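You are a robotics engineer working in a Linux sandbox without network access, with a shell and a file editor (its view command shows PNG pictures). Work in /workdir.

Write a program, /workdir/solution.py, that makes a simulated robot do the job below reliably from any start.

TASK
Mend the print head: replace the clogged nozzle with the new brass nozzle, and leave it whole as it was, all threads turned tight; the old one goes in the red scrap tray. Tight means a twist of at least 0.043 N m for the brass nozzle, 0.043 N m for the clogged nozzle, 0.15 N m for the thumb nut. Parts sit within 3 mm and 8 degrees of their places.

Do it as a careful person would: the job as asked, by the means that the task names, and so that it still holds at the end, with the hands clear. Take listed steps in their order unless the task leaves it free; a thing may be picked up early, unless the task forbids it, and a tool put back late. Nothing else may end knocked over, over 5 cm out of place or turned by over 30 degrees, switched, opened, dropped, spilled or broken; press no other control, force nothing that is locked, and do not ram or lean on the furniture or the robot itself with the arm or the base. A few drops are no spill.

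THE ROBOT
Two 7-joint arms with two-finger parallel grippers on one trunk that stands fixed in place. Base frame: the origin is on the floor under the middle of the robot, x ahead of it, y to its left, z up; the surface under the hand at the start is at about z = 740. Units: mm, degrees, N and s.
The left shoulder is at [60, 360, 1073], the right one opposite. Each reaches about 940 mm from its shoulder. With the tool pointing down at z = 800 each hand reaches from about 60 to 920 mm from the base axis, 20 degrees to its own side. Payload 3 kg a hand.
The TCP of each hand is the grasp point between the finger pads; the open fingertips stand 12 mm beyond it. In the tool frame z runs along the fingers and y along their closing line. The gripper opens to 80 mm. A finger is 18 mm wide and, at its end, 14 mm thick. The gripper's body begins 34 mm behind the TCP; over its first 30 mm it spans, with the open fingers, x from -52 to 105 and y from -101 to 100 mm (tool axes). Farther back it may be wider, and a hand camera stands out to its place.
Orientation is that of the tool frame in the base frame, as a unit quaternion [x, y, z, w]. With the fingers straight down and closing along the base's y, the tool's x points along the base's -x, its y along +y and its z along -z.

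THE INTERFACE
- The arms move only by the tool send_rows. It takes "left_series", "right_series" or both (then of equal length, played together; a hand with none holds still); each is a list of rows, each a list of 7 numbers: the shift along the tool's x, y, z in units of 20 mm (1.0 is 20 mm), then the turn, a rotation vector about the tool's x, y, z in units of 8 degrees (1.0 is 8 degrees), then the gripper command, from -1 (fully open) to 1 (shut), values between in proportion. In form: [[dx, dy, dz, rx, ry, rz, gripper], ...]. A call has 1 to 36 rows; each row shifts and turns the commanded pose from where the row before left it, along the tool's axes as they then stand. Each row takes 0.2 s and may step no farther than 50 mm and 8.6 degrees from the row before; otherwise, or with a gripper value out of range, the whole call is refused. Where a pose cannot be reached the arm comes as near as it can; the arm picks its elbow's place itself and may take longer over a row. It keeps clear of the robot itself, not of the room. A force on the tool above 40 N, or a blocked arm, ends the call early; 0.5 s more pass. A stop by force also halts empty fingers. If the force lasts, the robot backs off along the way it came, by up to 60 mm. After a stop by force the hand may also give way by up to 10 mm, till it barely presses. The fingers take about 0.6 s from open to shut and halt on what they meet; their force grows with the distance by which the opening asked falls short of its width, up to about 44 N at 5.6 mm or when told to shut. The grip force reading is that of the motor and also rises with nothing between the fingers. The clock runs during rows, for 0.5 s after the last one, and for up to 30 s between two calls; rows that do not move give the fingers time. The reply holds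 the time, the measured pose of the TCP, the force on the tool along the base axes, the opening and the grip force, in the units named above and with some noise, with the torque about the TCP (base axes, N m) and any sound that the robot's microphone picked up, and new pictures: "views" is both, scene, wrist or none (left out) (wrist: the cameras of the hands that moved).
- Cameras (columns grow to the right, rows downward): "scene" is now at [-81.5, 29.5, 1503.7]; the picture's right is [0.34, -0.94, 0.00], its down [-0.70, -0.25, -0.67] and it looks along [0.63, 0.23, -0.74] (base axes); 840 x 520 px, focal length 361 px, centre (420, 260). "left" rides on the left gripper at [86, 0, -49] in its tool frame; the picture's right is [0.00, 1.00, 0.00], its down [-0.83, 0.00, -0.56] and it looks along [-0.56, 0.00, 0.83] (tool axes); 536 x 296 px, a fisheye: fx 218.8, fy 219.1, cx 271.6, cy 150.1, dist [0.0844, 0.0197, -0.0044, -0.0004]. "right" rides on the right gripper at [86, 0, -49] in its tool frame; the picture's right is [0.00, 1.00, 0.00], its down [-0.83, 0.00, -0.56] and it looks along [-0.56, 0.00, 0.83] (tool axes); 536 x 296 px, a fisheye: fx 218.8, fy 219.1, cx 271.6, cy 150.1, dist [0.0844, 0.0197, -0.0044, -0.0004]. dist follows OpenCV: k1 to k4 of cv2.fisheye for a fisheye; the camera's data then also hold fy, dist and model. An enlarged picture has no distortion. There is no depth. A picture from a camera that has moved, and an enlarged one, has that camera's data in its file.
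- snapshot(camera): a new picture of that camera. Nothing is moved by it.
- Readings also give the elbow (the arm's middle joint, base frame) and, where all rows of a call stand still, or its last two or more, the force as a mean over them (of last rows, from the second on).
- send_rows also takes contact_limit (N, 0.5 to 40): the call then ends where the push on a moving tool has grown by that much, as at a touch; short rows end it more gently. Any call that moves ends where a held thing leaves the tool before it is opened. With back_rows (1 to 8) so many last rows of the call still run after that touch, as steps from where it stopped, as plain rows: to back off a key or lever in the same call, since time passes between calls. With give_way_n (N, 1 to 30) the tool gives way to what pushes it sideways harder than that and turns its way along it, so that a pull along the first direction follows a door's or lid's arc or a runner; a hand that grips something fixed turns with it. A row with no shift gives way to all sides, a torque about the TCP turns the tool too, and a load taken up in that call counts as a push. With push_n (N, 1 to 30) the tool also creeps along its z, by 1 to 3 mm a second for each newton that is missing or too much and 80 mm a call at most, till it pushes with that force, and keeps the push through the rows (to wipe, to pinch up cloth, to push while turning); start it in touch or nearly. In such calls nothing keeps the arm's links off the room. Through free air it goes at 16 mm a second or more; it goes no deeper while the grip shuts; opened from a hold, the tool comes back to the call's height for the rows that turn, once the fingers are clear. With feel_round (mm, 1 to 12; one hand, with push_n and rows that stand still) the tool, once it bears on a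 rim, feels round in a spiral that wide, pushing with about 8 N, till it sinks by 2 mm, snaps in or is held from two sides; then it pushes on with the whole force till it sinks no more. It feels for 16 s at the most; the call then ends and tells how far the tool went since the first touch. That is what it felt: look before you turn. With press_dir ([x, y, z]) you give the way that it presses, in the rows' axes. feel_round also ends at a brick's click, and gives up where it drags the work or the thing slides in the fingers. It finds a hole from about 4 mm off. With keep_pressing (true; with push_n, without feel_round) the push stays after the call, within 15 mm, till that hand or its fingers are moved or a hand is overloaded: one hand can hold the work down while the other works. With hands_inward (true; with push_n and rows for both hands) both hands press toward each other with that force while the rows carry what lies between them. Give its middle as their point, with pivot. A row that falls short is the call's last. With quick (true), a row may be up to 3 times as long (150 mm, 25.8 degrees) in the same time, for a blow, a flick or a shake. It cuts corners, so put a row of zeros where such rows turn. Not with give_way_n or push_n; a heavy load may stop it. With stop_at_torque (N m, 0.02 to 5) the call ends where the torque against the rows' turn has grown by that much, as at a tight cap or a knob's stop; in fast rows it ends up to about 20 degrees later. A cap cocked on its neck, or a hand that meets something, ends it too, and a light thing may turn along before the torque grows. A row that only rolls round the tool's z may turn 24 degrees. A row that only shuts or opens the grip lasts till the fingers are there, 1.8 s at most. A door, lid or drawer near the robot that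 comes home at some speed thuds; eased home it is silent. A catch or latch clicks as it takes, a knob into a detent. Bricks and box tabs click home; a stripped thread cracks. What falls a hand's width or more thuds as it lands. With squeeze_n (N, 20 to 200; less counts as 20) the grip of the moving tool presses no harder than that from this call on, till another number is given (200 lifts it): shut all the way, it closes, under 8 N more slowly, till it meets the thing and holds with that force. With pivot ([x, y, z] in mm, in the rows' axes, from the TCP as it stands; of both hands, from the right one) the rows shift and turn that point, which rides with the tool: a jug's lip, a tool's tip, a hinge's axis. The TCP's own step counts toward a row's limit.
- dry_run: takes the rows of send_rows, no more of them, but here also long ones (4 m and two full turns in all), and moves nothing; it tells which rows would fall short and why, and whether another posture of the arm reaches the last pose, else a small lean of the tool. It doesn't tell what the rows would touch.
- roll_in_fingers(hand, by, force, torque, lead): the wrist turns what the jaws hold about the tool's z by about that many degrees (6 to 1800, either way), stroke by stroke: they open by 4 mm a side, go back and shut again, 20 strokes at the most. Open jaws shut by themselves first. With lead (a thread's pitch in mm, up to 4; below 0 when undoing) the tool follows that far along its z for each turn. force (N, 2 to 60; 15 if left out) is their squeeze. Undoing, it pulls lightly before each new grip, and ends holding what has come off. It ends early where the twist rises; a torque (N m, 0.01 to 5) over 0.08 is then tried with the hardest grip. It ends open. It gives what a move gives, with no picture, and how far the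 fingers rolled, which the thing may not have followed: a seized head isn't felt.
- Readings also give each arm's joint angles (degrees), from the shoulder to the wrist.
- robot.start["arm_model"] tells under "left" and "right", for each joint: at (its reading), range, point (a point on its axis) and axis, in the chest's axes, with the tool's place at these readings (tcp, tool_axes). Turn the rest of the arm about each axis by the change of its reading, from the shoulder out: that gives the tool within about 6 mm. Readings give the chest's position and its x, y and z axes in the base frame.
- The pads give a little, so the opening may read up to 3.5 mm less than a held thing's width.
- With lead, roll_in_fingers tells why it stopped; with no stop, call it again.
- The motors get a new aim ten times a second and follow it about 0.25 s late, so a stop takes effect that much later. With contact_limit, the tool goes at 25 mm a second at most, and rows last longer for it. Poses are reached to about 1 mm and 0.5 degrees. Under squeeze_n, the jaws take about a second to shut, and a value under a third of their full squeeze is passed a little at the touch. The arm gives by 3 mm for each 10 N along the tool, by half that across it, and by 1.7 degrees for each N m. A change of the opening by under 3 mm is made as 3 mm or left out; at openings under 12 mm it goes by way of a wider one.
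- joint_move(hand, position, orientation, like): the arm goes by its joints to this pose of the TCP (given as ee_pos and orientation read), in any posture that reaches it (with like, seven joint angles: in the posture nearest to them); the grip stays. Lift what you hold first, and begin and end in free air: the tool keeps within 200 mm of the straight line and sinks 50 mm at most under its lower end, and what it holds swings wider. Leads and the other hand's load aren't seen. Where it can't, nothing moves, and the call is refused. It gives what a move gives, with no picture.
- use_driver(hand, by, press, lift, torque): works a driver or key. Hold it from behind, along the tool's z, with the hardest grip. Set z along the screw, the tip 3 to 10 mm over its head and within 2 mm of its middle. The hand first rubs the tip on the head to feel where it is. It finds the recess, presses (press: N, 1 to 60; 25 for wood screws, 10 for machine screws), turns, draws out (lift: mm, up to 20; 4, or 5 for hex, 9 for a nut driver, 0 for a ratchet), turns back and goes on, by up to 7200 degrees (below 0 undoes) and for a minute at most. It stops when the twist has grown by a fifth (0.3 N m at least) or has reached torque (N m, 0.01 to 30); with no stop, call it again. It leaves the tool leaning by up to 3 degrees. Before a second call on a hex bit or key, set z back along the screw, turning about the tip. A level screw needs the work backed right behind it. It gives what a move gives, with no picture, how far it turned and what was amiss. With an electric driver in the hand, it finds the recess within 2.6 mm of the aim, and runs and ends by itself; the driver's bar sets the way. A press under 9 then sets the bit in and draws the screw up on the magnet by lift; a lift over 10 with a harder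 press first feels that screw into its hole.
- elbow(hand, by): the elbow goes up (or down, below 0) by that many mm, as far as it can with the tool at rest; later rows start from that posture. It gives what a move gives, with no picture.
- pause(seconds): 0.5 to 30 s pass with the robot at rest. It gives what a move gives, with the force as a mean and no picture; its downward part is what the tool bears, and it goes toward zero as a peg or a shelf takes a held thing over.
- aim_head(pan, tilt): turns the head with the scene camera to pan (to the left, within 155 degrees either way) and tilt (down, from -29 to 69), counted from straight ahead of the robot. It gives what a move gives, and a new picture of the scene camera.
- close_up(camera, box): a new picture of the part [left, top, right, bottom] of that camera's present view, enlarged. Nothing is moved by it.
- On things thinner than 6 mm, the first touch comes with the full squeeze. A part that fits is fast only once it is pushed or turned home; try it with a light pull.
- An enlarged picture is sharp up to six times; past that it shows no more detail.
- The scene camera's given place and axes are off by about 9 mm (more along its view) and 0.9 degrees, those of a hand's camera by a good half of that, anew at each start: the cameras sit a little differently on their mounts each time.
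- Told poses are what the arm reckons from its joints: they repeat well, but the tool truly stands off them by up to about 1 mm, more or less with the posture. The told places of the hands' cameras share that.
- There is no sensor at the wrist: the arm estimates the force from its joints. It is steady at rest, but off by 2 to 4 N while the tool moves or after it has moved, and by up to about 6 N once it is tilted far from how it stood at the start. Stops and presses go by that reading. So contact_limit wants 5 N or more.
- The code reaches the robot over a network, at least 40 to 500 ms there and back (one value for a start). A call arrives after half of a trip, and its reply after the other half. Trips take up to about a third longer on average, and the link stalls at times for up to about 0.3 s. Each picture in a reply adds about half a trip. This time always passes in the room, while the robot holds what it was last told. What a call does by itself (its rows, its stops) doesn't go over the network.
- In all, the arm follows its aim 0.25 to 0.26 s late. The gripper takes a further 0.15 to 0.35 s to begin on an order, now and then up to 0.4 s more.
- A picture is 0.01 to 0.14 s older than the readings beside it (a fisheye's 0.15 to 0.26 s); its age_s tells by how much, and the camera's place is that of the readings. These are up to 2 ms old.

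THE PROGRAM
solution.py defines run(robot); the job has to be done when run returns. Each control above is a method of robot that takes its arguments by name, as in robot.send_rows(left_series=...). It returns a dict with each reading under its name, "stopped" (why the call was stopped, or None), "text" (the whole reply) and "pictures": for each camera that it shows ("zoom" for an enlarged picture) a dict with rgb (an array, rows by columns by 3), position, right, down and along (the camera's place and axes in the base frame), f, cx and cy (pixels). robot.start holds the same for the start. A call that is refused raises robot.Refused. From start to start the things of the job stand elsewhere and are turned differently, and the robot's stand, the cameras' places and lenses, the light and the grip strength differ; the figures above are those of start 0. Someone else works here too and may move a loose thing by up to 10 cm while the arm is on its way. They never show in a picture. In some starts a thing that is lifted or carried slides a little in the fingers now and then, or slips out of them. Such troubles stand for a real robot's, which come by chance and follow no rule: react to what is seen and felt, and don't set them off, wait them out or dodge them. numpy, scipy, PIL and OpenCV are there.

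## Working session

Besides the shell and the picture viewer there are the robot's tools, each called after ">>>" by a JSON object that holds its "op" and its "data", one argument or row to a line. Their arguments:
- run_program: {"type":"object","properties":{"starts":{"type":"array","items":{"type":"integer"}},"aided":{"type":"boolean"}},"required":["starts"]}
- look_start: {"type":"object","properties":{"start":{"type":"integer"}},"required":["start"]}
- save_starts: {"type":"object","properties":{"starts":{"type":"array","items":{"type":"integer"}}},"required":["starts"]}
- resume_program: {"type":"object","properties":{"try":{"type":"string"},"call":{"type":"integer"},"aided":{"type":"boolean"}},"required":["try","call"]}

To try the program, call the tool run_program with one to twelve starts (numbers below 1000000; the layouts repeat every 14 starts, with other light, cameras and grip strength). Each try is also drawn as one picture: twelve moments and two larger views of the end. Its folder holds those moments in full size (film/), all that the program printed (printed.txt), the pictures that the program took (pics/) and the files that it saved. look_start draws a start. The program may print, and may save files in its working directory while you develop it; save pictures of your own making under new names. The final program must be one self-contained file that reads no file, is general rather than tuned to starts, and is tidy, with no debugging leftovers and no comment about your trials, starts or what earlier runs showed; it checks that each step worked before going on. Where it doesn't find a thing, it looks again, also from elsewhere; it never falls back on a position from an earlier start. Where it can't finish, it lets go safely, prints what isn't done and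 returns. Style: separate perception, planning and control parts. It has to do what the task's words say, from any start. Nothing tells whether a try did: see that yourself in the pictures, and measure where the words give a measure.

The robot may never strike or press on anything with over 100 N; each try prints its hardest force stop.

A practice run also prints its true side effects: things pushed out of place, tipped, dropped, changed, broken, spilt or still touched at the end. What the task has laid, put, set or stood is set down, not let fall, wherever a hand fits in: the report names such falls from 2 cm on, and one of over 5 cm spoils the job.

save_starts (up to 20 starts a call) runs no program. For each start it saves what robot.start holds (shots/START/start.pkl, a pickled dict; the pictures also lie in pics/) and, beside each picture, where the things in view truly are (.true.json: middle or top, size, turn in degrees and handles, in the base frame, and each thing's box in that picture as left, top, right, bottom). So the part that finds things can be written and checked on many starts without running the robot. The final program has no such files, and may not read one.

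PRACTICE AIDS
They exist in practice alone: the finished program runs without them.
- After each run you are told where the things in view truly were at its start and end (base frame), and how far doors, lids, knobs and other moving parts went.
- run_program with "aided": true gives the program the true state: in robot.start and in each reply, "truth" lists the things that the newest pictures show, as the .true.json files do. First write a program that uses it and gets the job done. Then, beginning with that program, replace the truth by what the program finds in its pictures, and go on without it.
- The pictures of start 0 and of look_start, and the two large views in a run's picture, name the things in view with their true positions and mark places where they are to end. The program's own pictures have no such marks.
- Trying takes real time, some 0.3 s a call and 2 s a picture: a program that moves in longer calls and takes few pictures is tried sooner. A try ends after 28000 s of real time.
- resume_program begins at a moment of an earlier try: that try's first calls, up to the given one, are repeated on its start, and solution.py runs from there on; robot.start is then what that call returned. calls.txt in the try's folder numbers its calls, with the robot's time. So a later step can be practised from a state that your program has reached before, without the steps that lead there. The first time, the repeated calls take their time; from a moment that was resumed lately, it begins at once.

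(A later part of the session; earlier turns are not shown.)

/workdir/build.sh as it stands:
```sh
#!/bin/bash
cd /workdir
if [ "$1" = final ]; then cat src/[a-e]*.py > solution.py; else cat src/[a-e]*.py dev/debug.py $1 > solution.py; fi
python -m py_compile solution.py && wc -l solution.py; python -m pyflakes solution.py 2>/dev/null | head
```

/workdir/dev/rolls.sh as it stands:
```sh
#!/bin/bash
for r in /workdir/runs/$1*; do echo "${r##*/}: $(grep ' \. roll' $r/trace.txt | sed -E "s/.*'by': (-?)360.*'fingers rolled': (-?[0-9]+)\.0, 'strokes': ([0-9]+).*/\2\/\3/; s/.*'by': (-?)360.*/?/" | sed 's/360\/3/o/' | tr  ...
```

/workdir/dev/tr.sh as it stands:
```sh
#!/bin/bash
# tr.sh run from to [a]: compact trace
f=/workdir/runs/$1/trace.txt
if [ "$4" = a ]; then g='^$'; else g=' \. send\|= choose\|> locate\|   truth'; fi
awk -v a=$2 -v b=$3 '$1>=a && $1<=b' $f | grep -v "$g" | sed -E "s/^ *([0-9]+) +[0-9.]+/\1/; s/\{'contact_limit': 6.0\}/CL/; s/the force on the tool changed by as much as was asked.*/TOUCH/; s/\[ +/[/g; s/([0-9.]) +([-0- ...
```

```bash
cd /workdir && grep -h "squeeze_n': 20}" runs/04[238]*/trace.txt | sed -E "s/.* w ([0-9.]+) F.*/\1/" | sort -n | uniq -c | awk '{printf "%sx%s ", $1, $2}'; echo; sed -n '359,360p' runs/048_start149/calls.txt; W=180 dev/tr.sh 048_start149 352 380 a | grep -v "choose"; grep -l "passed its limit" runs/0[34]*/trace.txt
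```

```text
2x15.0 1x15.1 6x15.4 2x15.5 8x15.6 4x15.7 3x15.8 1x15.9 1x16.0 2x16.2 1x16.5 1x16.6 1x21.5 2x21.6 3x21.8 21x22.0 9x22.1 
359 966.4 s send_rows
360 968.3 s send_rows
352    = on_seat pic353 brass [729.4 49.4 820.2]z[0 0 100]y90 -> (0.53 0.92)
352       truth [730.0, 50.0, 839.0] yaw -15.0 tilt 0
352   = inspect_seat  -> 0.53
352 > put_on sock
352  > pick left sock .
352   > descend left sock .
353    . send l 17  [629.2 168.8 794.] s-165 l0 w 25.5 F [1. -1.5 2.] [21 34 -2 115 2  31 32]
354    . send l 2  [629.2 168.8 794.1] s-165 l0 w 34.5 F [1.1 -1.5 2.1]
354    > locate left sock
355       located [628.7 169.5 740.4]z[0 0 100]y-180 truth [629.0, 169.0, 752.0] 0.0 0
356    . send l 1  [629.2 169.8 793.9] s-165 l0 w 34.5 F [1.7 -1.2 2.]
357     . send l 7 CL [628.1 169.5 766.4] s-165 l0 w 34.5 F [1.2 -0.6 2.1]
358     . send l 4 CL [628.1 169.5 762.4] s-165 l-0 w 34.5 F [1.2 -0.3 1.9]
358    = lower left [628.7 169.5 762.]z[0 0 -100]y-165 2 -> 0.41
358   = descend  -> <c0.3 [628.7 169.5 762.] s-165 l-0 w34 q[18,34,0,115,0,31,34]>
359   . send l 1 {'squeeze_n': 20} [628.6 169.2 763.6] s-165 l0 w 15.4 F [-0.5 -0.3 5.1]   the force on the tool passed its limit at 40 N (the reading {}
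360   . send l 6  [629. 169.5 795.] s-165 l0 w 15.4 F [1.4 0. 1.6]
360  = pick  -> True
360  > seat left sock
361   = in_hand pic362 sock [-0.2 0. 23.2]z[0 0 -100]y15 -> ([-0.2 0.2 23.2]z[0 0 -100]y15 True)
361      truth [630.0, 170.0, 783.0] yaw 3.0 tilt 0 mine [629.1 169.7 783.5] tilt 0.0 intool [-1.1 0.3 12.]
362   . send l 25  [729.1 49.4 893.] s105 l0 w 15.4 F [-0.1 0. 2.1] [15 46 13 77 -11 58 -45]
363   . send l 1  [729.1 49.7 892.6] s104 l0 w 15.4 F [0.7 0.7 1.1]
364   . send l 2  [729.1 49.7 892.7] s104 l0 w 15.4 F [0.9 0.7 1.1]
365   = in_hand pic366 sock [-0.2 0.2 23.2]z[0 0 -100]y15 -> ([-0.2 0. 23.2]z[0 0 -100]y14 True)
365      truth [730.0, 49.0, 881.0] yaw -87.0 tilt 0 mine [729.1 49.6 881.2] tilt 0.2 intool [-1. 0.7 11.7]
366   . send l 1  [729.3 48.9 892.6] s104 l0 w 15.4 F [0.3 0.4 0.5]
367   . send l 1  [729. 49.8 892.4] s105 l-0 w 15.4 F [1.5 -0.6 1.]
368   . send l 1  [729.3 49.6 892.7] s105 l0 w 15.4 F [1.5 -0.7 0.7]
369   . send l 1  [729.6 49.7 884.6] s104 l0 w 15.4 F [0.7 0.1 2.5]
370   . send l 1  [729.7 48.8 883.8] s105 l0 w 15.4 F [0.3 -0.4 1.8]
371   . send l 1  [729.5 49.7 883.9] s105 l0 w 15.4 F [0.3 -1.4 0.3]
372    . send l 15 CL [729.5 49.7 855.] s105 l0 w 21.5 F [1.2 -0.1 1.1] [16 49 13 78 -12 55 -44]
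373    . send l 4 CL [729.6 49.6 852.9] s105 l0 w 21.5 F [-0.3 0.7 5.]
373   = lower left [729.4 49.5 850.8]z[0 0 -100]y105 3 2 -> 2.10
373  = seat  -> True
373  > fasten left sock
374   . send l 8 {'push_n': 25, 'press_dir': '..'} [729.8 48.5 846.3] s105 l-0 w 21.8 F [-4.2 3. 21.9]   {'heard': 'snap'}
375   . send l 6 {'push_n': 1, 'press_dir': '..'} [729.8 48.6 846.3] s105 l-0 w 21.8 F [3.3 -2.6 0.6]
376   . send l 1  [729.7 49.6 847.3] s105 l-0 w 33.6 F [1.4 -0.4 1.3]
377   . send l 6  [729.5 49.6 878.5] s105 l-0 w 33.6 F [0.8 0.9 1.2]
377   > inspect_seat left sock
378    = on_seat pic379 sock [729.4 49.4 828.6]z[0 0 100]y90 -> (0.47 0.77)
378       truth [730.0, 50.0, 840.0] yaw -87.0 tilt 0
378   = inspect_seat  -> 0.47
378 > put_on duct
378  > pick left duct .
378   > descend left duct .
379    . send l 18  [630.1 -10.5 789.] s60 l0 w 33.6 F [0.8 0.6 1.7] [16 48 19 94 -22 42 -74]
380    . send l 1  [629.8 -10.3 787.] s60 l-0 w 33.6 F [1.8 0.4 0.5]
runs/035_start57/trace.txt
runs/038_start82/trace.txt
runs/039_start94/trace.txt
runs/042_start109/trace.txt
runs/048_start149/trace.txt
```

```bash
cd /workdir && for r in 035_start57 038_start82 039_start94 042_start109; do grep -B2 "passed its limit" runs/$r/trace.txt | cut -c1-150 | sed -E 's/ +/ /g'; echo; done; grep -h "Setback" runs/0{37,38,39,40,42,43,48}*/printed.txt | sed -E 's/^\[[0-9]+\] //' | sort | uniq -c | sort -rn | cut -c1-140; grep -l "ROUTE NONE" runs/04[38]*/trace.txt; grep -h "leant\|heard" runs/04[38]*/trace.txt | grep -o "{'[hl].*" | sort | uniq -c
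```

```text
 372 998.2 . roll l 0 {'by': 360, 'lead': 0.8, 'force': 26, 'torque': 0.23} [679.5 97.5 867.7] s15 l-0 w 38.4 F [ 1. -0.2 1.9] [ -4 41 32 
 373 1001.3 . send l 12 [679.4 97.6 867.3] s-179 l0 w 38.4 F [-0.5 -1.1 2.4] 
 374 1016.5 . roll l 0 {'by': 360, 'lead': 0.8, 'force': 26, 'torque': 0.23} [677.2 99.3 866.4] s-20 l-1 w 58.8 F [ 0.1 -1.6 0.7] [ -10 43 38 

 254 682.9 . send l 2 {'contact_limit': 6.0} [718.8 -52.6 858.6] s10 l66 w 11.6 F [-3.4 3.3 -3.6] the force on the tool changed by as much as w
 254 682.9 = lower left [719.1 -52.8 851.5]z[ 90 15 -41]y9 3 2 -> 7.09 
 255 690.4 . send l 8 {'push_n': 8, 'press_dir': '..', 'feel_round': 4} [715.5 -52.7 848.8] s9 l66 w 11.2 F [-3.8 2. -5.3] the force on the too

 277 737.9 = lower left [659.3 100.1 762.1]z[ 0 0 -100]y137 2 -> 0.17 
 277 737.9 = descend -> <c0.0 [659.3 100.1 762.1] s137 l0 w34 q[21,41,3,102,-3,37,-17]> 
 278 739.3 . send l 1 {'squeeze_n': 20} [659.7 100.3 763.6] s138 l0 w 16.0 F [-0.6 -1.6 1.4] the force on the tool passed its limit at 40 N (the

 330 893.3 . send l 8 {'push_n': 25, 'press_dir': '..'} [551.5 410.7 850. ] s120 l0 w 21.6 F [-5.3 -1.4 25.3] {'heard': 'snap'}
 331 895.3 . send l 6 {'push_n': 1, 'press_dir': '..'} [551.5 410.7 850.1] s120 l0 w 21.6 F [ 2. -2.4 1. ] 
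 332 896.5 . send l 1 [551.2 411.2 849.7] s120 l0 w 33.7 F [-0.4 1. 0.1] the force on the tool passed its limit at 40 N (the reading {}

     16 Setback: no hand can get at the brass nozzle
      6 Setback: the fan duct does not come to lie in a way that lets it be fitted
      6 Setback: the brass nozzle is not to be seen
      5 Setback: the thumb nut is not to be seen
      4 Setback: Refused('it found no way there; nothing moved')
      3 Setback: the silicone sock has slipped out of the fingers
      2 Setback: the thumb nut has slipped out of the fingers
      2 Setback: the jaws have missed the brass nozzle
      2 Setback: the clogged nozzle has not come off its thread
      1 Setback: the left arm was stopped: stopped in row 4 (left hand): the arm was blocked (forearm on something out
      1 Setback: the left arm was stopped: stopped in row 29 (left hand): the arm was blocked (forearm on something ou
      1 Setback: the left arm was stopped: stopped in row 27 (left hand): the arm was blocked (forearm on something ou
      1 Setback: the left arm was stopped: stopped in row 26 (left hand): the arm was blocked; the commanded pose is n
      1 Setback: the jaws have missed the thumb nut
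      1 Setback: the fan duct has slipped out of the fingers
runs/043_start137/trace.txt
     24 {'heard': 'pop'}
     22 {'heard': 'snap'}
      1 {'heard': 'thud'}
      1 {'heard': 'thud, thud'}
```

```bash
cd /workdir && grep -n "'thud'}" runs/04[38]*/trace.txt | cut -c1-200; n=$(grep -m1 "ROUTE NONE" runs/043_start137/trace.txt | awk '{print $1}'); W=170 dev/tr.sh 043_start137 $((n-3)) $((n+8)) a | grep -v "choose"; grep -c "ROUTE NONE" runs/043_start137/trace.txt
```

```text
runs/048_start110/trace.txt:217: 143  388.3    . send r 19  [ 649.9 -269.6  855.4] s-165 l1 w 17.2 F [-0.5  0.1  0. ] [ 28  28 -19 116  14  39 -16]  the held thing left the tool; the commanded pose is
157   . roll l 0 {'by': -360, 'lead': -0.8, 'force': 26} [551.5 410.4 862.6] s-36 l-0 w 12.2 F [-0.4 1.6 -1.3] [46 20 -50 137 28 33 118] it has come off its thread and is
158   . send l 1 {'squeeze_n': 200.0} [551.5 410.3 862.6] s-36 l-0 w 11.8 F [-0.6 1.5 -1.3]
159   . send l 11  [551.7 409.8 894.8] s-36 l-0 w 11.8 F [-0.8 0.2 -1.]
160   = in_hand pic161 clogged [-0.1 0.1 31.3]z[0 0 -100]y75 -> ([-0.1 0.1 33.4]z[0 0 -100]y75 True)
160      truth [552.0, 410.0, 879.0] yaw -155.0 tilt 0 mine [551.6 409.9 879.9] tilt 0.3 intool [0.2 -0.3 15.8]
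160  > scrap
160   > set_down left <lambda> .
160    ROUTE NONE
160    > swing_over left <c3.0 [717. 376.1 770.3] s-120 l45 w25 q[-12,60,2,67,31,87,38]>
161     . send l 7  [537.3 408.4 1041.5] s-36 l-0 w 11.8 F [0.4 0.1 -2.1]
162     . join l 0 {'position': '..', 'like': '..', 'orientation': '..'} [540.1 371.5 1040.8] s-120 l45 w 11.8 F [-0.7 0.1 -1.] [-11 8  -3 114 31 92 37]
163     . send l 15  [717. 374.9 802.6] s-120 l45 w 11.8 F [-1.8 -0.4 0.9] [-11 60 0  67 33 87 37]
164    . send l 1  [716.8 375. 802.5] s-120 l45 w 11.8 F [-2. -0.5 0.5]
165    . send l 1  [717.2 376.1 802.4] s-120 l45 w 11.8 F [-2. -0.4 0.1]
166    . send l 1  [717.1 376.1 802.5] s-120 l45 w 11.8 F [-2.2 -0.5 0.2]
167    . send l 2  [717.2 376.1 802.5] s-120 l45 w 11.8 F [-2.5 -0.4 0.]
168    = in_hand pic169 clogged [-0.1 0.1 33.4]z[0 0 -100]y75 -> ([-0.1 0.2 33.4]z[0 0 -100]y75 True)
168       truth [711.0, 366.0, 791.0] yaw 128.0 tilt 45 mine [711.9 367.1 791.9] tilt 45.2 intool [0.2 0.3 16.5]
168    > locate left tray
1
```

>>> {"op": "run_program", "data": {
  "starts": [151,153,154,155,157,158,160,161,162,163,165,166],
  "aided": true
}}

```text
start 151: the program ran to its end; ended at 7 s after 9 calls; force stops 0; side effects: none; picture: runs/051_start151/film.png
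truly, at the start (base frame, mm): fan duct middle [549.0, 412.0, 846.0], turned -45.0 degrees; brass nozzle middle [526.0, 311.0, 746.0], turned -77.0 degrees; silicone sock middle [552.0, 410.0, 840.0], turned -45.0 degrees; thumb nut middle [518.0, 444.0, 852.0], turned -45.0 degrees; clogged nozzle middle [552.0, 410.0, 839.0], turned -45.0 degrees; red scrap tray top [717.0, 367.0, 744.0], turned 0.0 degrees
truly, at the end (base frame, mm): fan duct middle [549.0, 412.0, 846.0], turned -45.0 degrees; brass nozzle middle [526.0, 311.0, 746.0], turned -77.0 degrees; silicone sock middle [552.0, 410.0, 840.0], turned -45.0 degrees; thumb nut middle [518.0, 444.0, 852.0], turned -45.0 degrees; clogged nozzle middle [552.0, 410.0, 839.0], turned -45.0 degrees; red scrap tray top [717.0, 367.0, 744.0], turned 0.0 degrees; red scrap tray middle [717.0, 367.0, 751.0], turned 0.0 degrees
calls 9 time 4.7 cpu 1

start 153: the program ran to its end; ended at 9 s after 9 calls; force stops 1, the hardest at 40 N; side effects: ph duct is still touched; picture: runs/051_start153/film.png
truly, at the start (base frame, mm): fan duct middle [680.0, 3.0, 846.0], turned -90.0 degrees; brass nozzle middle [588.0, -166.0, 746.0], turned 137.0 degrees; silicone sock middle [680.0, 0.0, 840.0], turned -90.0 degrees; thumb nut middle [680.0, 48.0, 852.0], turned -90.0 degrees; red scrap tray top [629.0, 159.0, 744.0], turned 44.0 degrees; red scrap tray middle [629.0, 159.0, 751.0], turned 44.0 degrees; leaflet middle [870.0, 63.0, 873.0], turned -101.0 degrees
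truly, at the end (base frame, mm): fan duct middle [680.0, 3.0, 846.0], turned -90.0 degrees; brass nozzle middle [588.0, -166.0, 746.0], turned 137.0 degrees; silicone sock middle [680.0, 0.0, 840.0], turned -90.0 degrees; thumb nut middle [680.0, 48.0, 852.0], turned -90.0 degrees; red scrap tray top [629.0, 159.0, 744.0], turned 44.0 degrees; red scrap tray middle [629.0, 159.0, 751.0], turned 44.0 degrees; leaflet middle [870.0, 63.0, 873.0], turned -101.0 degrees
calls 9 time 4.8 cpu 1

start 154: the program ran to its end; ended at 7 s after 9 calls; force stops 1, the hardest at 51 N; side effects: ph duct is still touched; picture: runs/051_start154/film.png
truly, at the start (base frame, mm): fan duct middle [680.0, 103.0, 846.0], turned -90.0 degrees; brass nozzle middle [575.0, 117.0, 746.0], turned -143.0 degrees; thumb nut middle [680.0, 148.0, 852.0], turned -90.0 degrees; red scrap tray top [669.0, 293.0, 744.0], turned -59.0 degrees; red scrap tray middle [669.0, 293.0, 751.0], turned -59.0 degrees; leaflet middle [874.0, 108.0, 873.0], turned -90.0 degrees
truly, at the end (base frame, mm): fan duct middle [680.0, 103.0, 846.0], turned -90.0 degrees; brass nozzle middle [575.0, 117.0, 746.0], turned -143.0 degrees; silicone sock middle [680.0, 100.0, 840.0], turned -90.0 degrees; thumb nut middle [680.0, 148.0, 852.0], turned -90.0 degrees; red scrap tray top [669.0, 293.0, 744.0], turned -59.0 degrees; leaflet middle [874.0, 108.0, 873.0], turned -90.0 degrees; red scrap tray middle [669.0, 293.0, 751.0], turned -59.0 degrees
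calls 9 time 5.0 cpu 1

start 155: the program ran to its end; ended at 5 s after 9 calls; force stops 1, the hardest at 40 N; side effects: none; picture: runs/051_start155/film.png
truly, at the start (base frame, mm): fan duct middle [680.0, 53.0, 846.0], turned -90.0 degrees; brass nozzle middle [580.0, -33.0, 746.0], turned -104.0 degrees; silicone sock middle [680.0, 50.0, 840.0], turned -90.0 degrees; thumb nut middle [680.0, 98.0, 852.0], turned -90.0 degrees; red scrap tray top [746.0, 204.0, 744.0], turned 170.0 degrees; red scrap tray middle [746.0, 204.0, 751.0], turned 170.0 degrees
truly, at the end (base frame, mm): fan duct middle [680.0, 53.0, 846.0], turned -90.0 degrees; brass nozzle middle [580.0, -33.0, 746.0], turned -104.0 degrees; silicone sock middle [680.0, 50.0, 840.0], turned -90.0 degrees; thumb nut middle [680.0, 98.0, 852.0], turned -90.0 degrees; red scrap tray top [746.0, 204.0, 744.0], turned 170.0 degrees; red scrap tray middle [746.0, 204.0, 751.0], turned 170.0 degrees; leaflet middle [1035.0, 92.0, 873.0], turned -84.0 degrees
calls 9 time 4.4 cpu 1

start 157: the program ran to its end; ended at 10 s after 9 calls; force stops 0; side effects: none; picture: runs/051_start157/film.png
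truly, at the start (base frame, mm): fan duct middle [730.0, 3.0, 846.0], turned -90.0 degrees; brass nozzle middle [693.0, -147.0, 746.0], turned -84.0 degrees; thumb nut middle [730.0, 48.0, 852.0], turned -90.0 degrees; red scrap tray top [751.0, 150.0, 744.0], turned -161.0 degrees; red scrap tray middle [751.0, 150.0, 751.0], turned -161.0 degrees
truly, at the end (base frame, mm): fan duct middle [730.0, 3.0, 846.0], turned -90.0 degrees; brass nozzle middle [693.0, -147.0, 746.0], turned -84.0 degrees; thumb nut middle [730.0, 48.0, 852.0], turned -90.0 degrees; red scrap tray top [751.0, 150.0, 744.0], turned -161.0 degrees; red scrap tray middle [751.0, 150.0, 751.0], turned -161.0 degrees; leaflet middle [1034.0, 100.0, 873.0], turned -82.0 degrees
calls 9 time 5.0 cpu 1

start 158: the program ran to its end; ended at 5 s after 9 calls; force stops 0; side effects: none; picture: runs/051_start158/film.png
truly, at the start (base frame, mm): fan duct middle [730.0, 53.0, 846.0], turned -90.0 degrees; brass nozzle middle [798.0, -153.0, 746.0], turned -140.0 degrees; thumb nut middle [730.0, 98.0, 852.0], turned -90.0 degrees; red scrap tray top [851.0, -51.0, 744.0], turned -12.0 degrees
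truly, at the end (base frame, mm): fan duct middle [730.0, 53.0, 846.0], turned -90.0 degrees; brass nozzle middle [798.0, -153.0, 746.0], turned -140.0 degrees; red scrap tray top [851.0, -51.0, 744.0], turned -12.0 degrees; red scrap tray middle [851.0, -51.0, 751.0], turned -12.0 degrees
calls 9 time 4.0 cpu 1

start 160: the program ran to its end; ended at 7 s after 9 calls; force stops 1, the hardest at 40 N; side effects: ph duct is still touched; picture: runs/051_start160/film.png
truly, at the start (base frame, mm): fan duct middle [680.0, 3.0, 846.0], turned -90.0 degrees; brass nozzle middle [614.0, -118.0, 746.0], turned -22.0 degrees; thumb nut middle [680.0, 48.0, 852.0], turned -90.0 degrees; red scrap tray top [638.0, 150.0, 744.0], turned 29.0 degrees; red scrap tray middle [638.0, 150.0, 751.0], turned 29.0 degrees
truly, at the end (base frame, mm): fan duct middle [680.0, 3.0, 846.0], turned -90.0 degrees; brass nozzle middle [614.0, -118.0, 746.0], turned -22.0 degrees; silicone sock middle [680.0, 0.0, 840.0], turned -90.0 degrees; red scrap tray top [638.0, 150.0, 744.0], turned 29.0 degrees; red scrap tray middle [638.0, 150.0, 751.0], turned 29.0 degrees; leaflet middle [1028.0, -26.0, 873.0], turned -108.0 degrees
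calls 9 time 4.4 cpu 1

start 161: the program ran to its end; ended at 10 s after 9 calls; force stops 1, the hardest at 40 N; side effects: ph duct is still touched; picture: runs/051_start161/film.png
truly, at the start (base frame, mm): fan duct middle [680.0, 3.0, 846.0], turned -90.0 degrees; brass nozzle middle [652.0, -235.0, 746.0], turned 96.0 degrees; thumb nut middle [680.0, 48.0, 852.0], turned -90.0 degrees; red scrap tray top [704.0, 260.0, 744.0], turned -89.0 degrees; red scrap tray middle [704.0, 260.0, 751.0], turned -89.0 degrees
truly, at the end (base frame, mm): fan duct middle [680.0, 3.0, 846.0], turned -90.0 degrees; brass nozzle middle [652.0, -235.0, 746.0], turned 96.0 degrees; silicone sock middle [680.0, 0.0, 840.0], turned -90.0 degrees; thumb nut middle [680.0, 48.0, 852.0], turned -90.0 degrees; red scrap tray top [704.0, 260.0, 744.0], turned -89.0 degrees; red scrap tray middle [704.0, 260.0, 751.0], turned -89.0 degrees; leaflet middle [900.0, -25.0, 873.0], turned -89.0 degrees
calls 9 time 4.8 cpu 1

start 162: the program ran to its end; ended at 9 s after 9 calls; force stops 1, the hardest at 40 N; side effects: ph nut is still touched; picture: runs/051_start162/film.png
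truly, at the start (base frame, mm): fan duct middle [680.0, 53.0, 846.0], turned -90.0 degrees; brass nozzle middle [597.0, -73.0, 746.0], turned 51.0 degrees; thumb nut middle [680.0, 98.0, 852.0], turned -90.0 degrees; red scrap tray top [717.0, 167.0, 744.0], turned 159.0 degrees
truly, at the end (base frame, mm): fan duct middle [680.0, 53.0, 846.0], turned -90.0 degrees; brass nozzle middle [597.0, -73.0, 746.0], turned 51.0 degrees; silicone sock middle [680.0, 50.0, 840.0], turned -90.0 degrees; thumb nut middle [680.0, 98.0, 852.0], turned -90.0 degrees; red scrap tray top [717.0, 167.0, 744.0], turned 159.0 degrees; red scrap tray middle [717.0, 167.0, 751.0], turned 159.0 degrees; leaflet middle [979.0, 118.0, 873.0], turned -99.0 degrees
calls 9 time 5.1 cpu 1

start 163: the program ran to its end; ended at 7 s after 9 calls; force stops 0; side effects: none; picture: runs/051_start163/film.png
truly, at the start (base frame, mm): fan duct middle [730.0, 53.0, 846.0], turned -90.0 degrees; brass nozzle middle [780.0, 12.0, 746.0], turned -47.0 degrees; thumb nut middle [730.0, 98.0, 852.0], turned -90.0 degrees; red scrap tray top [695.0, 276.0, 744.0], turned -83.0 degrees; red scrap tray middle [695.0, 276.0, 751.0], turned -83.0 degrees
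truly, at the end (base frame, mm): fan duct middle [730.0, 53.0, 846.0], turned -90.0 degrees; brass nozzle middle [780.0, 12.0, 746.0], turned -47.0 degrees; thumb nut middle [730.0, 98.0, 852.0], turned -90.0 degrees; red scrap tray top [695.0, 276.0, 744.0], turned -83.0 degrees; red scrap tray middle [695.0, 276.0, 751.0], turned -83.0 degrees; leaflet middle [1041.0, 64.0, 873.0], turned -93.0 degrees
calls 9 time 4.7 cpu 1

start 165: the program ran to its end; ended at 10 s after 9 calls; force stops 0; side effects: none; picture: runs/051_start165/film.png
truly, at the start (base frame, mm): fan duct middle [549.0, 412.0, 846.0], turned -45.0 degrees; brass nozzle middle [526.0, 312.0, 746.0], turned -77.0 degrees; thumb nut middle [517.0, 444.0, 852.0], turned -45.0 degrees; red scrap tray top [717.0, 367.0, 744.0], turned 0.0 degrees
truly, at the end (base frame, mm): fan duct middle [549.0, 412.0, 846.0], turned -45.0 degrees; brass nozzle middle [526.0, 312.0, 746.0], turned -77.0 degrees; thumb nut middle [517.0, 444.0, 852.0], turned -45.0 degrees; red scrap tray top [717.0, 367.0, 744.0], turned 0.0 degrees; red scrap tray middle [717.0, 367.0, 751.0], turned 0.0 degrees
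calls 9 time 8.4 cpu 1

start 166: the program ran to its end; ended at 6 s after 9 calls; force stops 0; side effects: none; picture: runs/051_start166/film.png
truly, at the start (base frame, mm): fan duct middle [730.0, -47.0, 846.0], turned -90.0 degrees; brass nozzle middle [819.0, 24.0, 746.0], turned -93.0 degrees; thumb nut middle [730.0, -2.0, 852.0], turned -90.0 degrees; red scrap tray top [692.0, 146.0, 744.0], turned -67.0 degrees; red scrap tray middle [692.0, 146.0, 751.0], turned -67.0 degrees
truly, at the end (base frame, mm): fan duct middle [730.0, -47.0, 846.0], turned -90.0 degrees; brass nozzle middle [819.0, 24.0, 746.0], turned -93.0 degrees; thumb nut middle [730.0, -2.0, 852.0], turned -90.0 degrees; red scrap tray top [692.0, 146.0, 744.0], turned -67.0 degrees; red scrap tray middle [692.0, 146.0, 751.0], turned -67.0 degrees; leaflet middle [1058.0, 38.0, 873.0], turned -97.0 degrees
calls 9 time 4.1 cpu 1
```

```bash
cd /workdir && ./build.sh && grep -c "base64" solution.py; tail -8 solution.py | cut -c1-120; rm -rf runs/051_*
```

```text
1958 solution.py
0
_run = run
def run(robot):
    try:
        _run(_Robot(robot))
    except Exception:
        _log(traceback.format_exc()); _print(traceback.format_exc()[-500:])
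    finally:
        pickle.dump(_REC, open('rec.pkl', 'wb')); _print('calls', _S['n'], 'time', _S['t'], 'cpu', round(time.process_ti
```

>>> {"op": "run_program", "data": {
  "starts": [151,153,154,155,157,158,160,161,162,163,165,166],
  "aided": true
}}

```text
start 151: the program ran to its end; ended at 1120 s after 388 calls; force stops 0; side effects: none; picture: runs/052_start151/film.png
truly, at the start (base frame, mm): fan duct middle [549.0, 412.0, 846.0], turned -45.0 degrees; brass nozzle middle [526.0, 311.0, 746.0], turned -77.0 degrees; silicone sock middle [552.0, 410.0, 840.0], turned -45.0 degrees; thumb nut middle [518.0, 444.0, 852.0], turned -45.0 degrees; clogged nozzle middle [552.0, 410.0, 839.0], turned -45.0 degrees; red scrap tray top [717.0, 367.0, 744.0], turned 0.0 degrees
truly, at the end (base frame, mm): fan duct middle [549.0, 412.0, 846.0], turned -45.0 degrees; brass nozzle middle [552.0, 410.0, 839.0], turned -101.0 degrees; silicone sock middle [552.0, 410.0, 840.0], turned -45.0 degrees; thumb nut middle [518.0, 444.0, 852.0], turned 151.0 degrees; clogged nozzle middle [716.0, 369.0, 751.0], turned 170.0 degrees; red scrap tray top [717.0, 367.0, 744.0], turned 0.0 degrees
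[388] The print head is mended.
calls 388 time 1119.9 cpu 34

start 153: the program ran to its end; ended at 1143 s after 374 calls; force stops 0; side effects: none; picture: runs/052_start153/film.png
truly, at the start (base frame, mm): fan duct middle [680.0, 3.0, 846.0], turned -90.0 degrees; brass nozzle middle [588.0, -166.0, 746.0], turned 137.0 degrees; silicone sock middle [680.0, 0.0, 840.0], turned -90.0 degrees; thumb nut middle [680.0, 48.0, 852.0], turned -90.0 degrees; red scrap tray top [629.0, 159.0, 744.0], turned 44.0 degrees; red scrap tray middle [629.0, 159.0, 751.0], turned 44.0 degrees; leaflet middle [870.0, 63.0, 873.0], turned -101.0 degrees
truly, at the end (base frame, mm): fan duct middle [680.0, 3.0, 846.0], turned -90.0 degrees; brass nozzle middle [680.0, 0.0, 839.0], turned -162.0 degrees; thumb nut middle [680.0, 48.0, 852.0], turned 53.0 degrees; clogged nozzle middle [627.0, 159.0, 751.0], turned 119.0 degrees; red scrap tray top [628.0, 159.0, 744.0], turned 44.0 degrees
[374] The print head is mended.
calls 374 time 1143.0 cpu 22

start 154: the program ran to its end; ended at 1153 s after 395 calls; force stops 1, the hardest at 40 N; side effects: none; picture: runs/052_start154/film.png
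truly, at the start (base frame, mm): fan duct middle [680.0, 103.0, 846.0], turned -90.0 degrees; brass nozzle middle [575.0, 117.0, 746.0], turned -143.0 degrees; thumb nut middle [680.0, 148.0, 852.0], turned -90.0 degrees; red scrap tray top [669.0, 293.0, 744.0], turned -59.0 degrees; red scrap tray middle [669.0, 293.0, 751.0], turned -59.0 degrees; leaflet middle [874.0, 108.0, 873.0], turned -90.0 degrees
truly, at the end (base frame, mm): fan duct middle [680.0, 103.0, 846.0], turned -90.0 degrees; brass nozzle middle [680.0, 100.0, 839.0], turned -174.0 degrees; thumb nut middle [680.0, 148.0, 852.0], turned 56.0 degrees; clogged nozzle middle [669.0, 289.0, 751.0], turned 120.0 degrees; red scrap tray top [669.0, 292.0, 744.0], turned -59.0 degrees
[395] The print head is mended.
calls 395 time 1152.5 cpu 33

start 155: the program ran to its end; ended at 1085 s after 396 calls; force stops 0; side effects: none; picture: runs/052_start155/film.png
truly, at the start (base frame, mm): fan duct middle [680.0, 53.0, 846.0], turned -90.0 degrees; brass nozzle middle [580.0, -33.0, 746.0], turned -104.0 degrees; silicone sock middle [680.0, 50.0, 840.0], turned -90.0 degrees; thumb nut middle [680.0, 98.0, 852.0], turned -90.0 degrees; red scrap tray top [746.0, 204.0, 744.0], turned 170.0 degrees; red scrap tray middle [746.0, 204.0, 751.0], turned 170.0 degrees
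truly, at the end (base frame, mm): fan duct middle [680.0, 53.0, 846.0], turned -90.0 degrees; brass nozzle middle [680.0, 50.0, 839.0], turned 179.0 degrees; silicone sock middle [680.0, 50.0, 840.0], turned -102.0 degrees; thumb nut middle [680.0, 98.0, 852.0], turned 20.0 degrees; clogged nozzle middle [749.0, 206.0, 750.0], turned 149.0 degrees; red scrap tray top [747.0, 204.0, 744.0], turned 170.0 degrees
[396] The print head is mended.
calls 396 time 1084.7 cpu 33

start 157: the program ran to its end; ended at 1204 s after 399 calls; force stops 0; side effects: none; picture: runs/052_start157/film.png
truly, at the start (base frame, mm): fan duct middle [730.0, 3.0, 846.0], turned -90.0 degrees; brass nozzle middle [693.0, -147.0, 746.0], turned -84.0 degrees; thumb nut middle [730.0, 48.0, 852.0], turned -90.0 degrees; red scrap tray top [751.0, 150.0, 744.0], turned -161.0 degrees; red scrap tray middle [751.0, 150.0, 751.0], turned -161.0 degrees
truly, at the end (base frame, mm): fan duct middle [730.0, 3.0, 846.0], turned -90.0 degrees; brass nozzle middle [730.0, 0.0, 839.0], turned -171.0 degrees; thumb nut middle [730.0, 48.0, 852.0], turned 45.0 degrees; clogged nozzle middle [756.0, 156.0, 751.0], turned 150.0 degrees; red scrap tray top [751.0, 150.0, 744.0], turned -161.0 degrees
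[399] The print head is mended.
calls 399 time 1203.6 cpu 23

start 158: the program ran to its end; ended at 1149 s after 441 calls; force stops 0; side effects: none; picture: runs/052_start158/film.png
truly, at the start (base frame, mm): fan duct middle [730.0, 53.0, 846.0], turned -90.0 degrees; brass nozzle middle [798.0, -153.0, 746.0], turned -140.0 degrees; thumb nut middle [730.0, 98.0, 852.0], turned -90.0 degrees; red scrap tray top [851.0, -51.0, 744.0], turned -12.0 degrees
truly, at the end (base frame, mm): fan duct middle [730.0, 53.0, 846.0], turned -90.0 degrees; brass nozzle middle [730.0, 50.0, 839.0], turned 38.0 degrees; thumb nut middle [730.0, 98.0, 852.0], turned 74.0 degrees; clogged nozzle middle [821.0, -46.0, 751.0], turned -91.0 degrees; red scrap tray top [851.0, -51.0, 744.0], turned -12.0 degrees
[441] The print head is mended.
calls 441 time 1148.6 cpu 34

start 160: the program ran to its end; ended at 1121 s after 370 calls; force stops 0; side effects: none; picture: runs/052_start160/film.png
truly, at the start (base frame, mm): fan duct middle [680.0, 3.0, 846.0], turned -90.0 degrees; brass nozzle middle [614.0, -118.0, 746.0], turned -22.0 degrees; thumb nut middle [680.0, 48.0, 852.0], turned -90.0 degrees; red scrap tray top [638.0, 150.0, 744.0], turned 29.0 degrees; red scrap tray middle [638.0, 150.0, 751.0], turned 29.0 degrees
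truly, at the end (base frame, mm): fan duct middle [680.0, 3.0, 846.0], turned -90.0 degrees; brass nozzle middle [680.0, 0.0, 839.0], turned -158.0 degrees; thumb nut middle [680.0, 48.0, 852.0], turned 45.0 degrees; clogged nozzle middle [642.0, 153.0, 751.0], turned 122.0 degrees; red scrap tray top [638.0, 150.0, 744.0], turned 29.0 degrees
[370] The print head is mended.
calls 370 time 1121.4 cpu 23

start 161: the program ran to its end; ended at 1289 s after 442 calls; force stops 0; side effects: none; picture: runs/052_start161/film.png
truly, at the start (base frame, mm): fan duct middle [680.0, 3.0, 846.0], turned -90.0 degrees; brass nozzle middle [652.0, -235.0, 746.0], turned 96.0 degrees; thumb nut middle [680.0, 48.0, 852.0], turned -90.0 degrees; red scrap tray top [704.0, 260.0, 744.0], turned -89.0 degrees; red scrap tray middle [704.0, 260.0, 751.0], turned -89.0 degrees
truly, at the end (base frame, mm): fan duct middle [680.0, 3.0, 846.0], turned -90.0 degrees; brass nozzle middle [680.0, 0.0, 839.0], turned 99.0 degrees; thumb nut middle [680.0, 48.0, 852.0], turned 1.0 degrees; clogged nozzle middle [711.0, 259.0, 751.0], turned 122.0 degrees; red scrap tray top [704.0, 260.0, 744.0], turned -89.0 degrees
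[125] Setback: the silicone sock has slipped out of the fingers
[442] The print head is mended.
calls 442 time 1288.6 cpu 39

start 162: the program ran to its end; ended at 1227 s after 419 calls; force stops 0; side effects: none; picture: runs/052_start162/film.png
truly, at the start (base frame, mm): fan duct middle [680.0, 53.0, 846.0], turned -90.0 degrees; brass nozzle middle [597.0, -73.0, 746.0], turned 51.0 degrees; thumb nut middle [680.0, 98.0, 852.0], turned -90.0 degrees; red scrap tray top [717.0, 167.0, 744.0], turned 159.0 degrees
truly, at the end (base frame, mm): fan duct middle [680.0, 53.0, 846.0], turned -90.0 degrees; brass nozzle middle [680.0, 50.0, 839.0], turned -172.0 degrees; thumb nut middle [680.0, 98.0, 852.0], turned 50.0 degrees; clogged nozzle middle [716.0, 166.0, 751.0], turned 149.0 degrees; red scrap tray top [717.0, 167.0, 744.0], turned 159.0 degrees
[419] The print head is mended.
calls 419 time 1227.0 cpu 23

start 163: the program ran to its end; ended at 1284 s after 447 calls; force stops 0; side effects: none; picture: runs/052_start163/film.png
truly, at the start (base frame, mm): fan duct middle [730.0, 53.0, 846.0], turned -90.0 degrees; brass nozzle middle [780.0, 12.0, 746.0], turned -47.0 degrees; thumb nut middle [730.0, 98.0, 852.0], turned -90.0 degrees; red scrap tray top [695.0, 276.0, 744.0], turned -83.0 degrees; red scrap tray middle [695.0, 276.0, 751.0], turned -83.0 degrees
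truly, at the end (base frame, mm): fan duct middle [730.0, 53.0, 846.0], turned -90.0 degrees; thumb nut middle [730.0, 98.0, 852.0], turned 111.0 degrees; clogged nozzle middle [697.0, 278.0, 751.0], turned 118.0 degrees; red scrap tray top [694.0, 276.0, 744.0], turned -83.0 degrees
[447] The print head is mended.
calls 447 time 1283.9 cpu 65

start 165: the program ran to its end; ended at 1088 s after 389 calls; force stops 0; side effects: none; picture: runs/052_start165/film.png
truly, at the start (base frame, mm): fan duct middle [549.0, 412.0, 846.0], turned -45.0 degrees; brass nozzle middle [526.0, 312.0, 746.0], turned -77.0 degrees; thumb nut middle [517.0, 444.0, 852.0], turned -45.0 degrees; red scrap tray top [717.0, 367.0, 744.0], turned 0.0 degrees
truly, at the end (base frame, mm): fan duct middle [549.0, 413.0, 846.0], turned -45.0 degrees; brass nozzle middle [551.0, 410.0, 839.0], turned -31.0 degrees; silicone sock middle [551.0, 410.0, 840.0], turned -45.0 degrees; thumb nut middle [517.0, 444.0, 852.0], turned -60.0 degrees; clogged nozzle middle [716.0, 369.0, 751.0], turned 152.0 degrees; red scrap tray top [717.0, 367.0, 744.0], turned 0.0 degrees
[389] The print head is mended.
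calls 389 time 1088.2 cpu 32

start 166: the program ran to its end; ended at 1367 s after 477 calls; force stops 0; side effects: none; picture: runs/052_start166/film.png
truly, at the start (base frame, mm): fan duct middle [730.0, -47.0, 846.0], turned -90.0 degrees; brass nozzle middle [819.0, 24.0, 746.0], turned -93.0 degrees; thumb nut middle [730.0, -2.0, 852.0], turned -90.0 degrees; red scrap tray top [692.0, 146.0, 744.0], turned -67.0 degrees; red scrap tray middle [692.0, 146.0, 751.0], turned -67.0 degrees
truly, at the end (base frame, mm): fan duct middle [730.0, -47.0, 846.0], turned -90.0 degrees; brass nozzle middle [730.0, -50.0, 839.0], turned 26.0 degrees; thumb nut middle [730.0, -2.0, 852.0], turned -128.0 degrees; clogged nozzle middle [681.0, 124.0, 751.0], turned -29.0 degrees; red scrap tray top [692.0, 145.0, 744.0], turned -67.0 degrees
[477] The print head is mended.
calls 477 time 1366.6 cpu 49
```

```bash
cd /workdir; dev/rolls.sh 052 | cut -c1-200; grep -B1 "passed its limit" runs/052_start154/trace.txt | sed -E 's/ +/ /g' | cut -c1-170
```

```text
052_start151: -o -o -o -o -o -o -230/2 -o -o -o -o -250/2 360/5 o o 314/4 2/2 o o o o o o 2/2 12/2 
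052_start153: -o -o -o -o -o -o -250/2 -o -o -o -o -240/2 o o 360/5 312/4 2/2 o o o o o o 18/2 31/2 
052_start154: -o -o -o -o -o -o -260/2 -o -o -o -o -250/2 o o o 316/4 2/2 o o o o o o 244/5 38/2 
052_start155: -o -o -o -o -o -o -250/2 -o -o -o -o -250/2 o o 360/5 317/6 3/2 o o o o o o 46/2 2/2 
052_start157: -o -o -o -o -o -o -240/2 -o -o -o -o -230/2 o 360/5 360/5 315/4 2/2 o o o o o o 11/2 2/2 
052_start158: -o -o -o -o -o -o -250/2 -o -o -o -o -240/2 o o 360/5 316/6 2/2 o o o o o o 12/2 1/2 
052_start160: -o -o -o -o -o -o -250/2 -o -o -o -o -240/2 360/5 360/9 o 312/4 2/2 o o o o o o 12/2 254/4 
052_start161: -o -o -o -o -o -o -240/2 -o -o -o -o -240/2 o o 360/5 312/4 2/2 o o o o o o 64/3 56/2 
052_start162: -o -o -o -o -o -o -250/2 -o -o -o -o -250/2 359/6 360/5 360/5 313/8 9/2 o o o o o o 39/2 264/4 
052_start163: -o -o -o -o -o -o -250/2 -o -o -o -o -240/2 o o 360/7 316/4 2/2 o o o o o o 58/2 16/2 
052_start165: -o -o -o -o -o -o -o -o -o -o -250/2 o 360/5 o 319/4 2/2 o o o o o o 12/2 2/2 
052_start166: -o -o -o -o -o -o -240/2 -o -o -o -o -240/2 o 360/5 o 316/8 2/2 o o o o o o 294/5 360/5 22/2 254/5 
 281 828.2 > fasten left sock
 282 830.3 . send l 8 {'push_n': 25, 'press_dir': '..'} [679.6 100.1 847. ] s120 l-1 w 21.8 F [-3.6 0.7 2.5] the force on the tool passed its limit at 40 N (the reading {
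```

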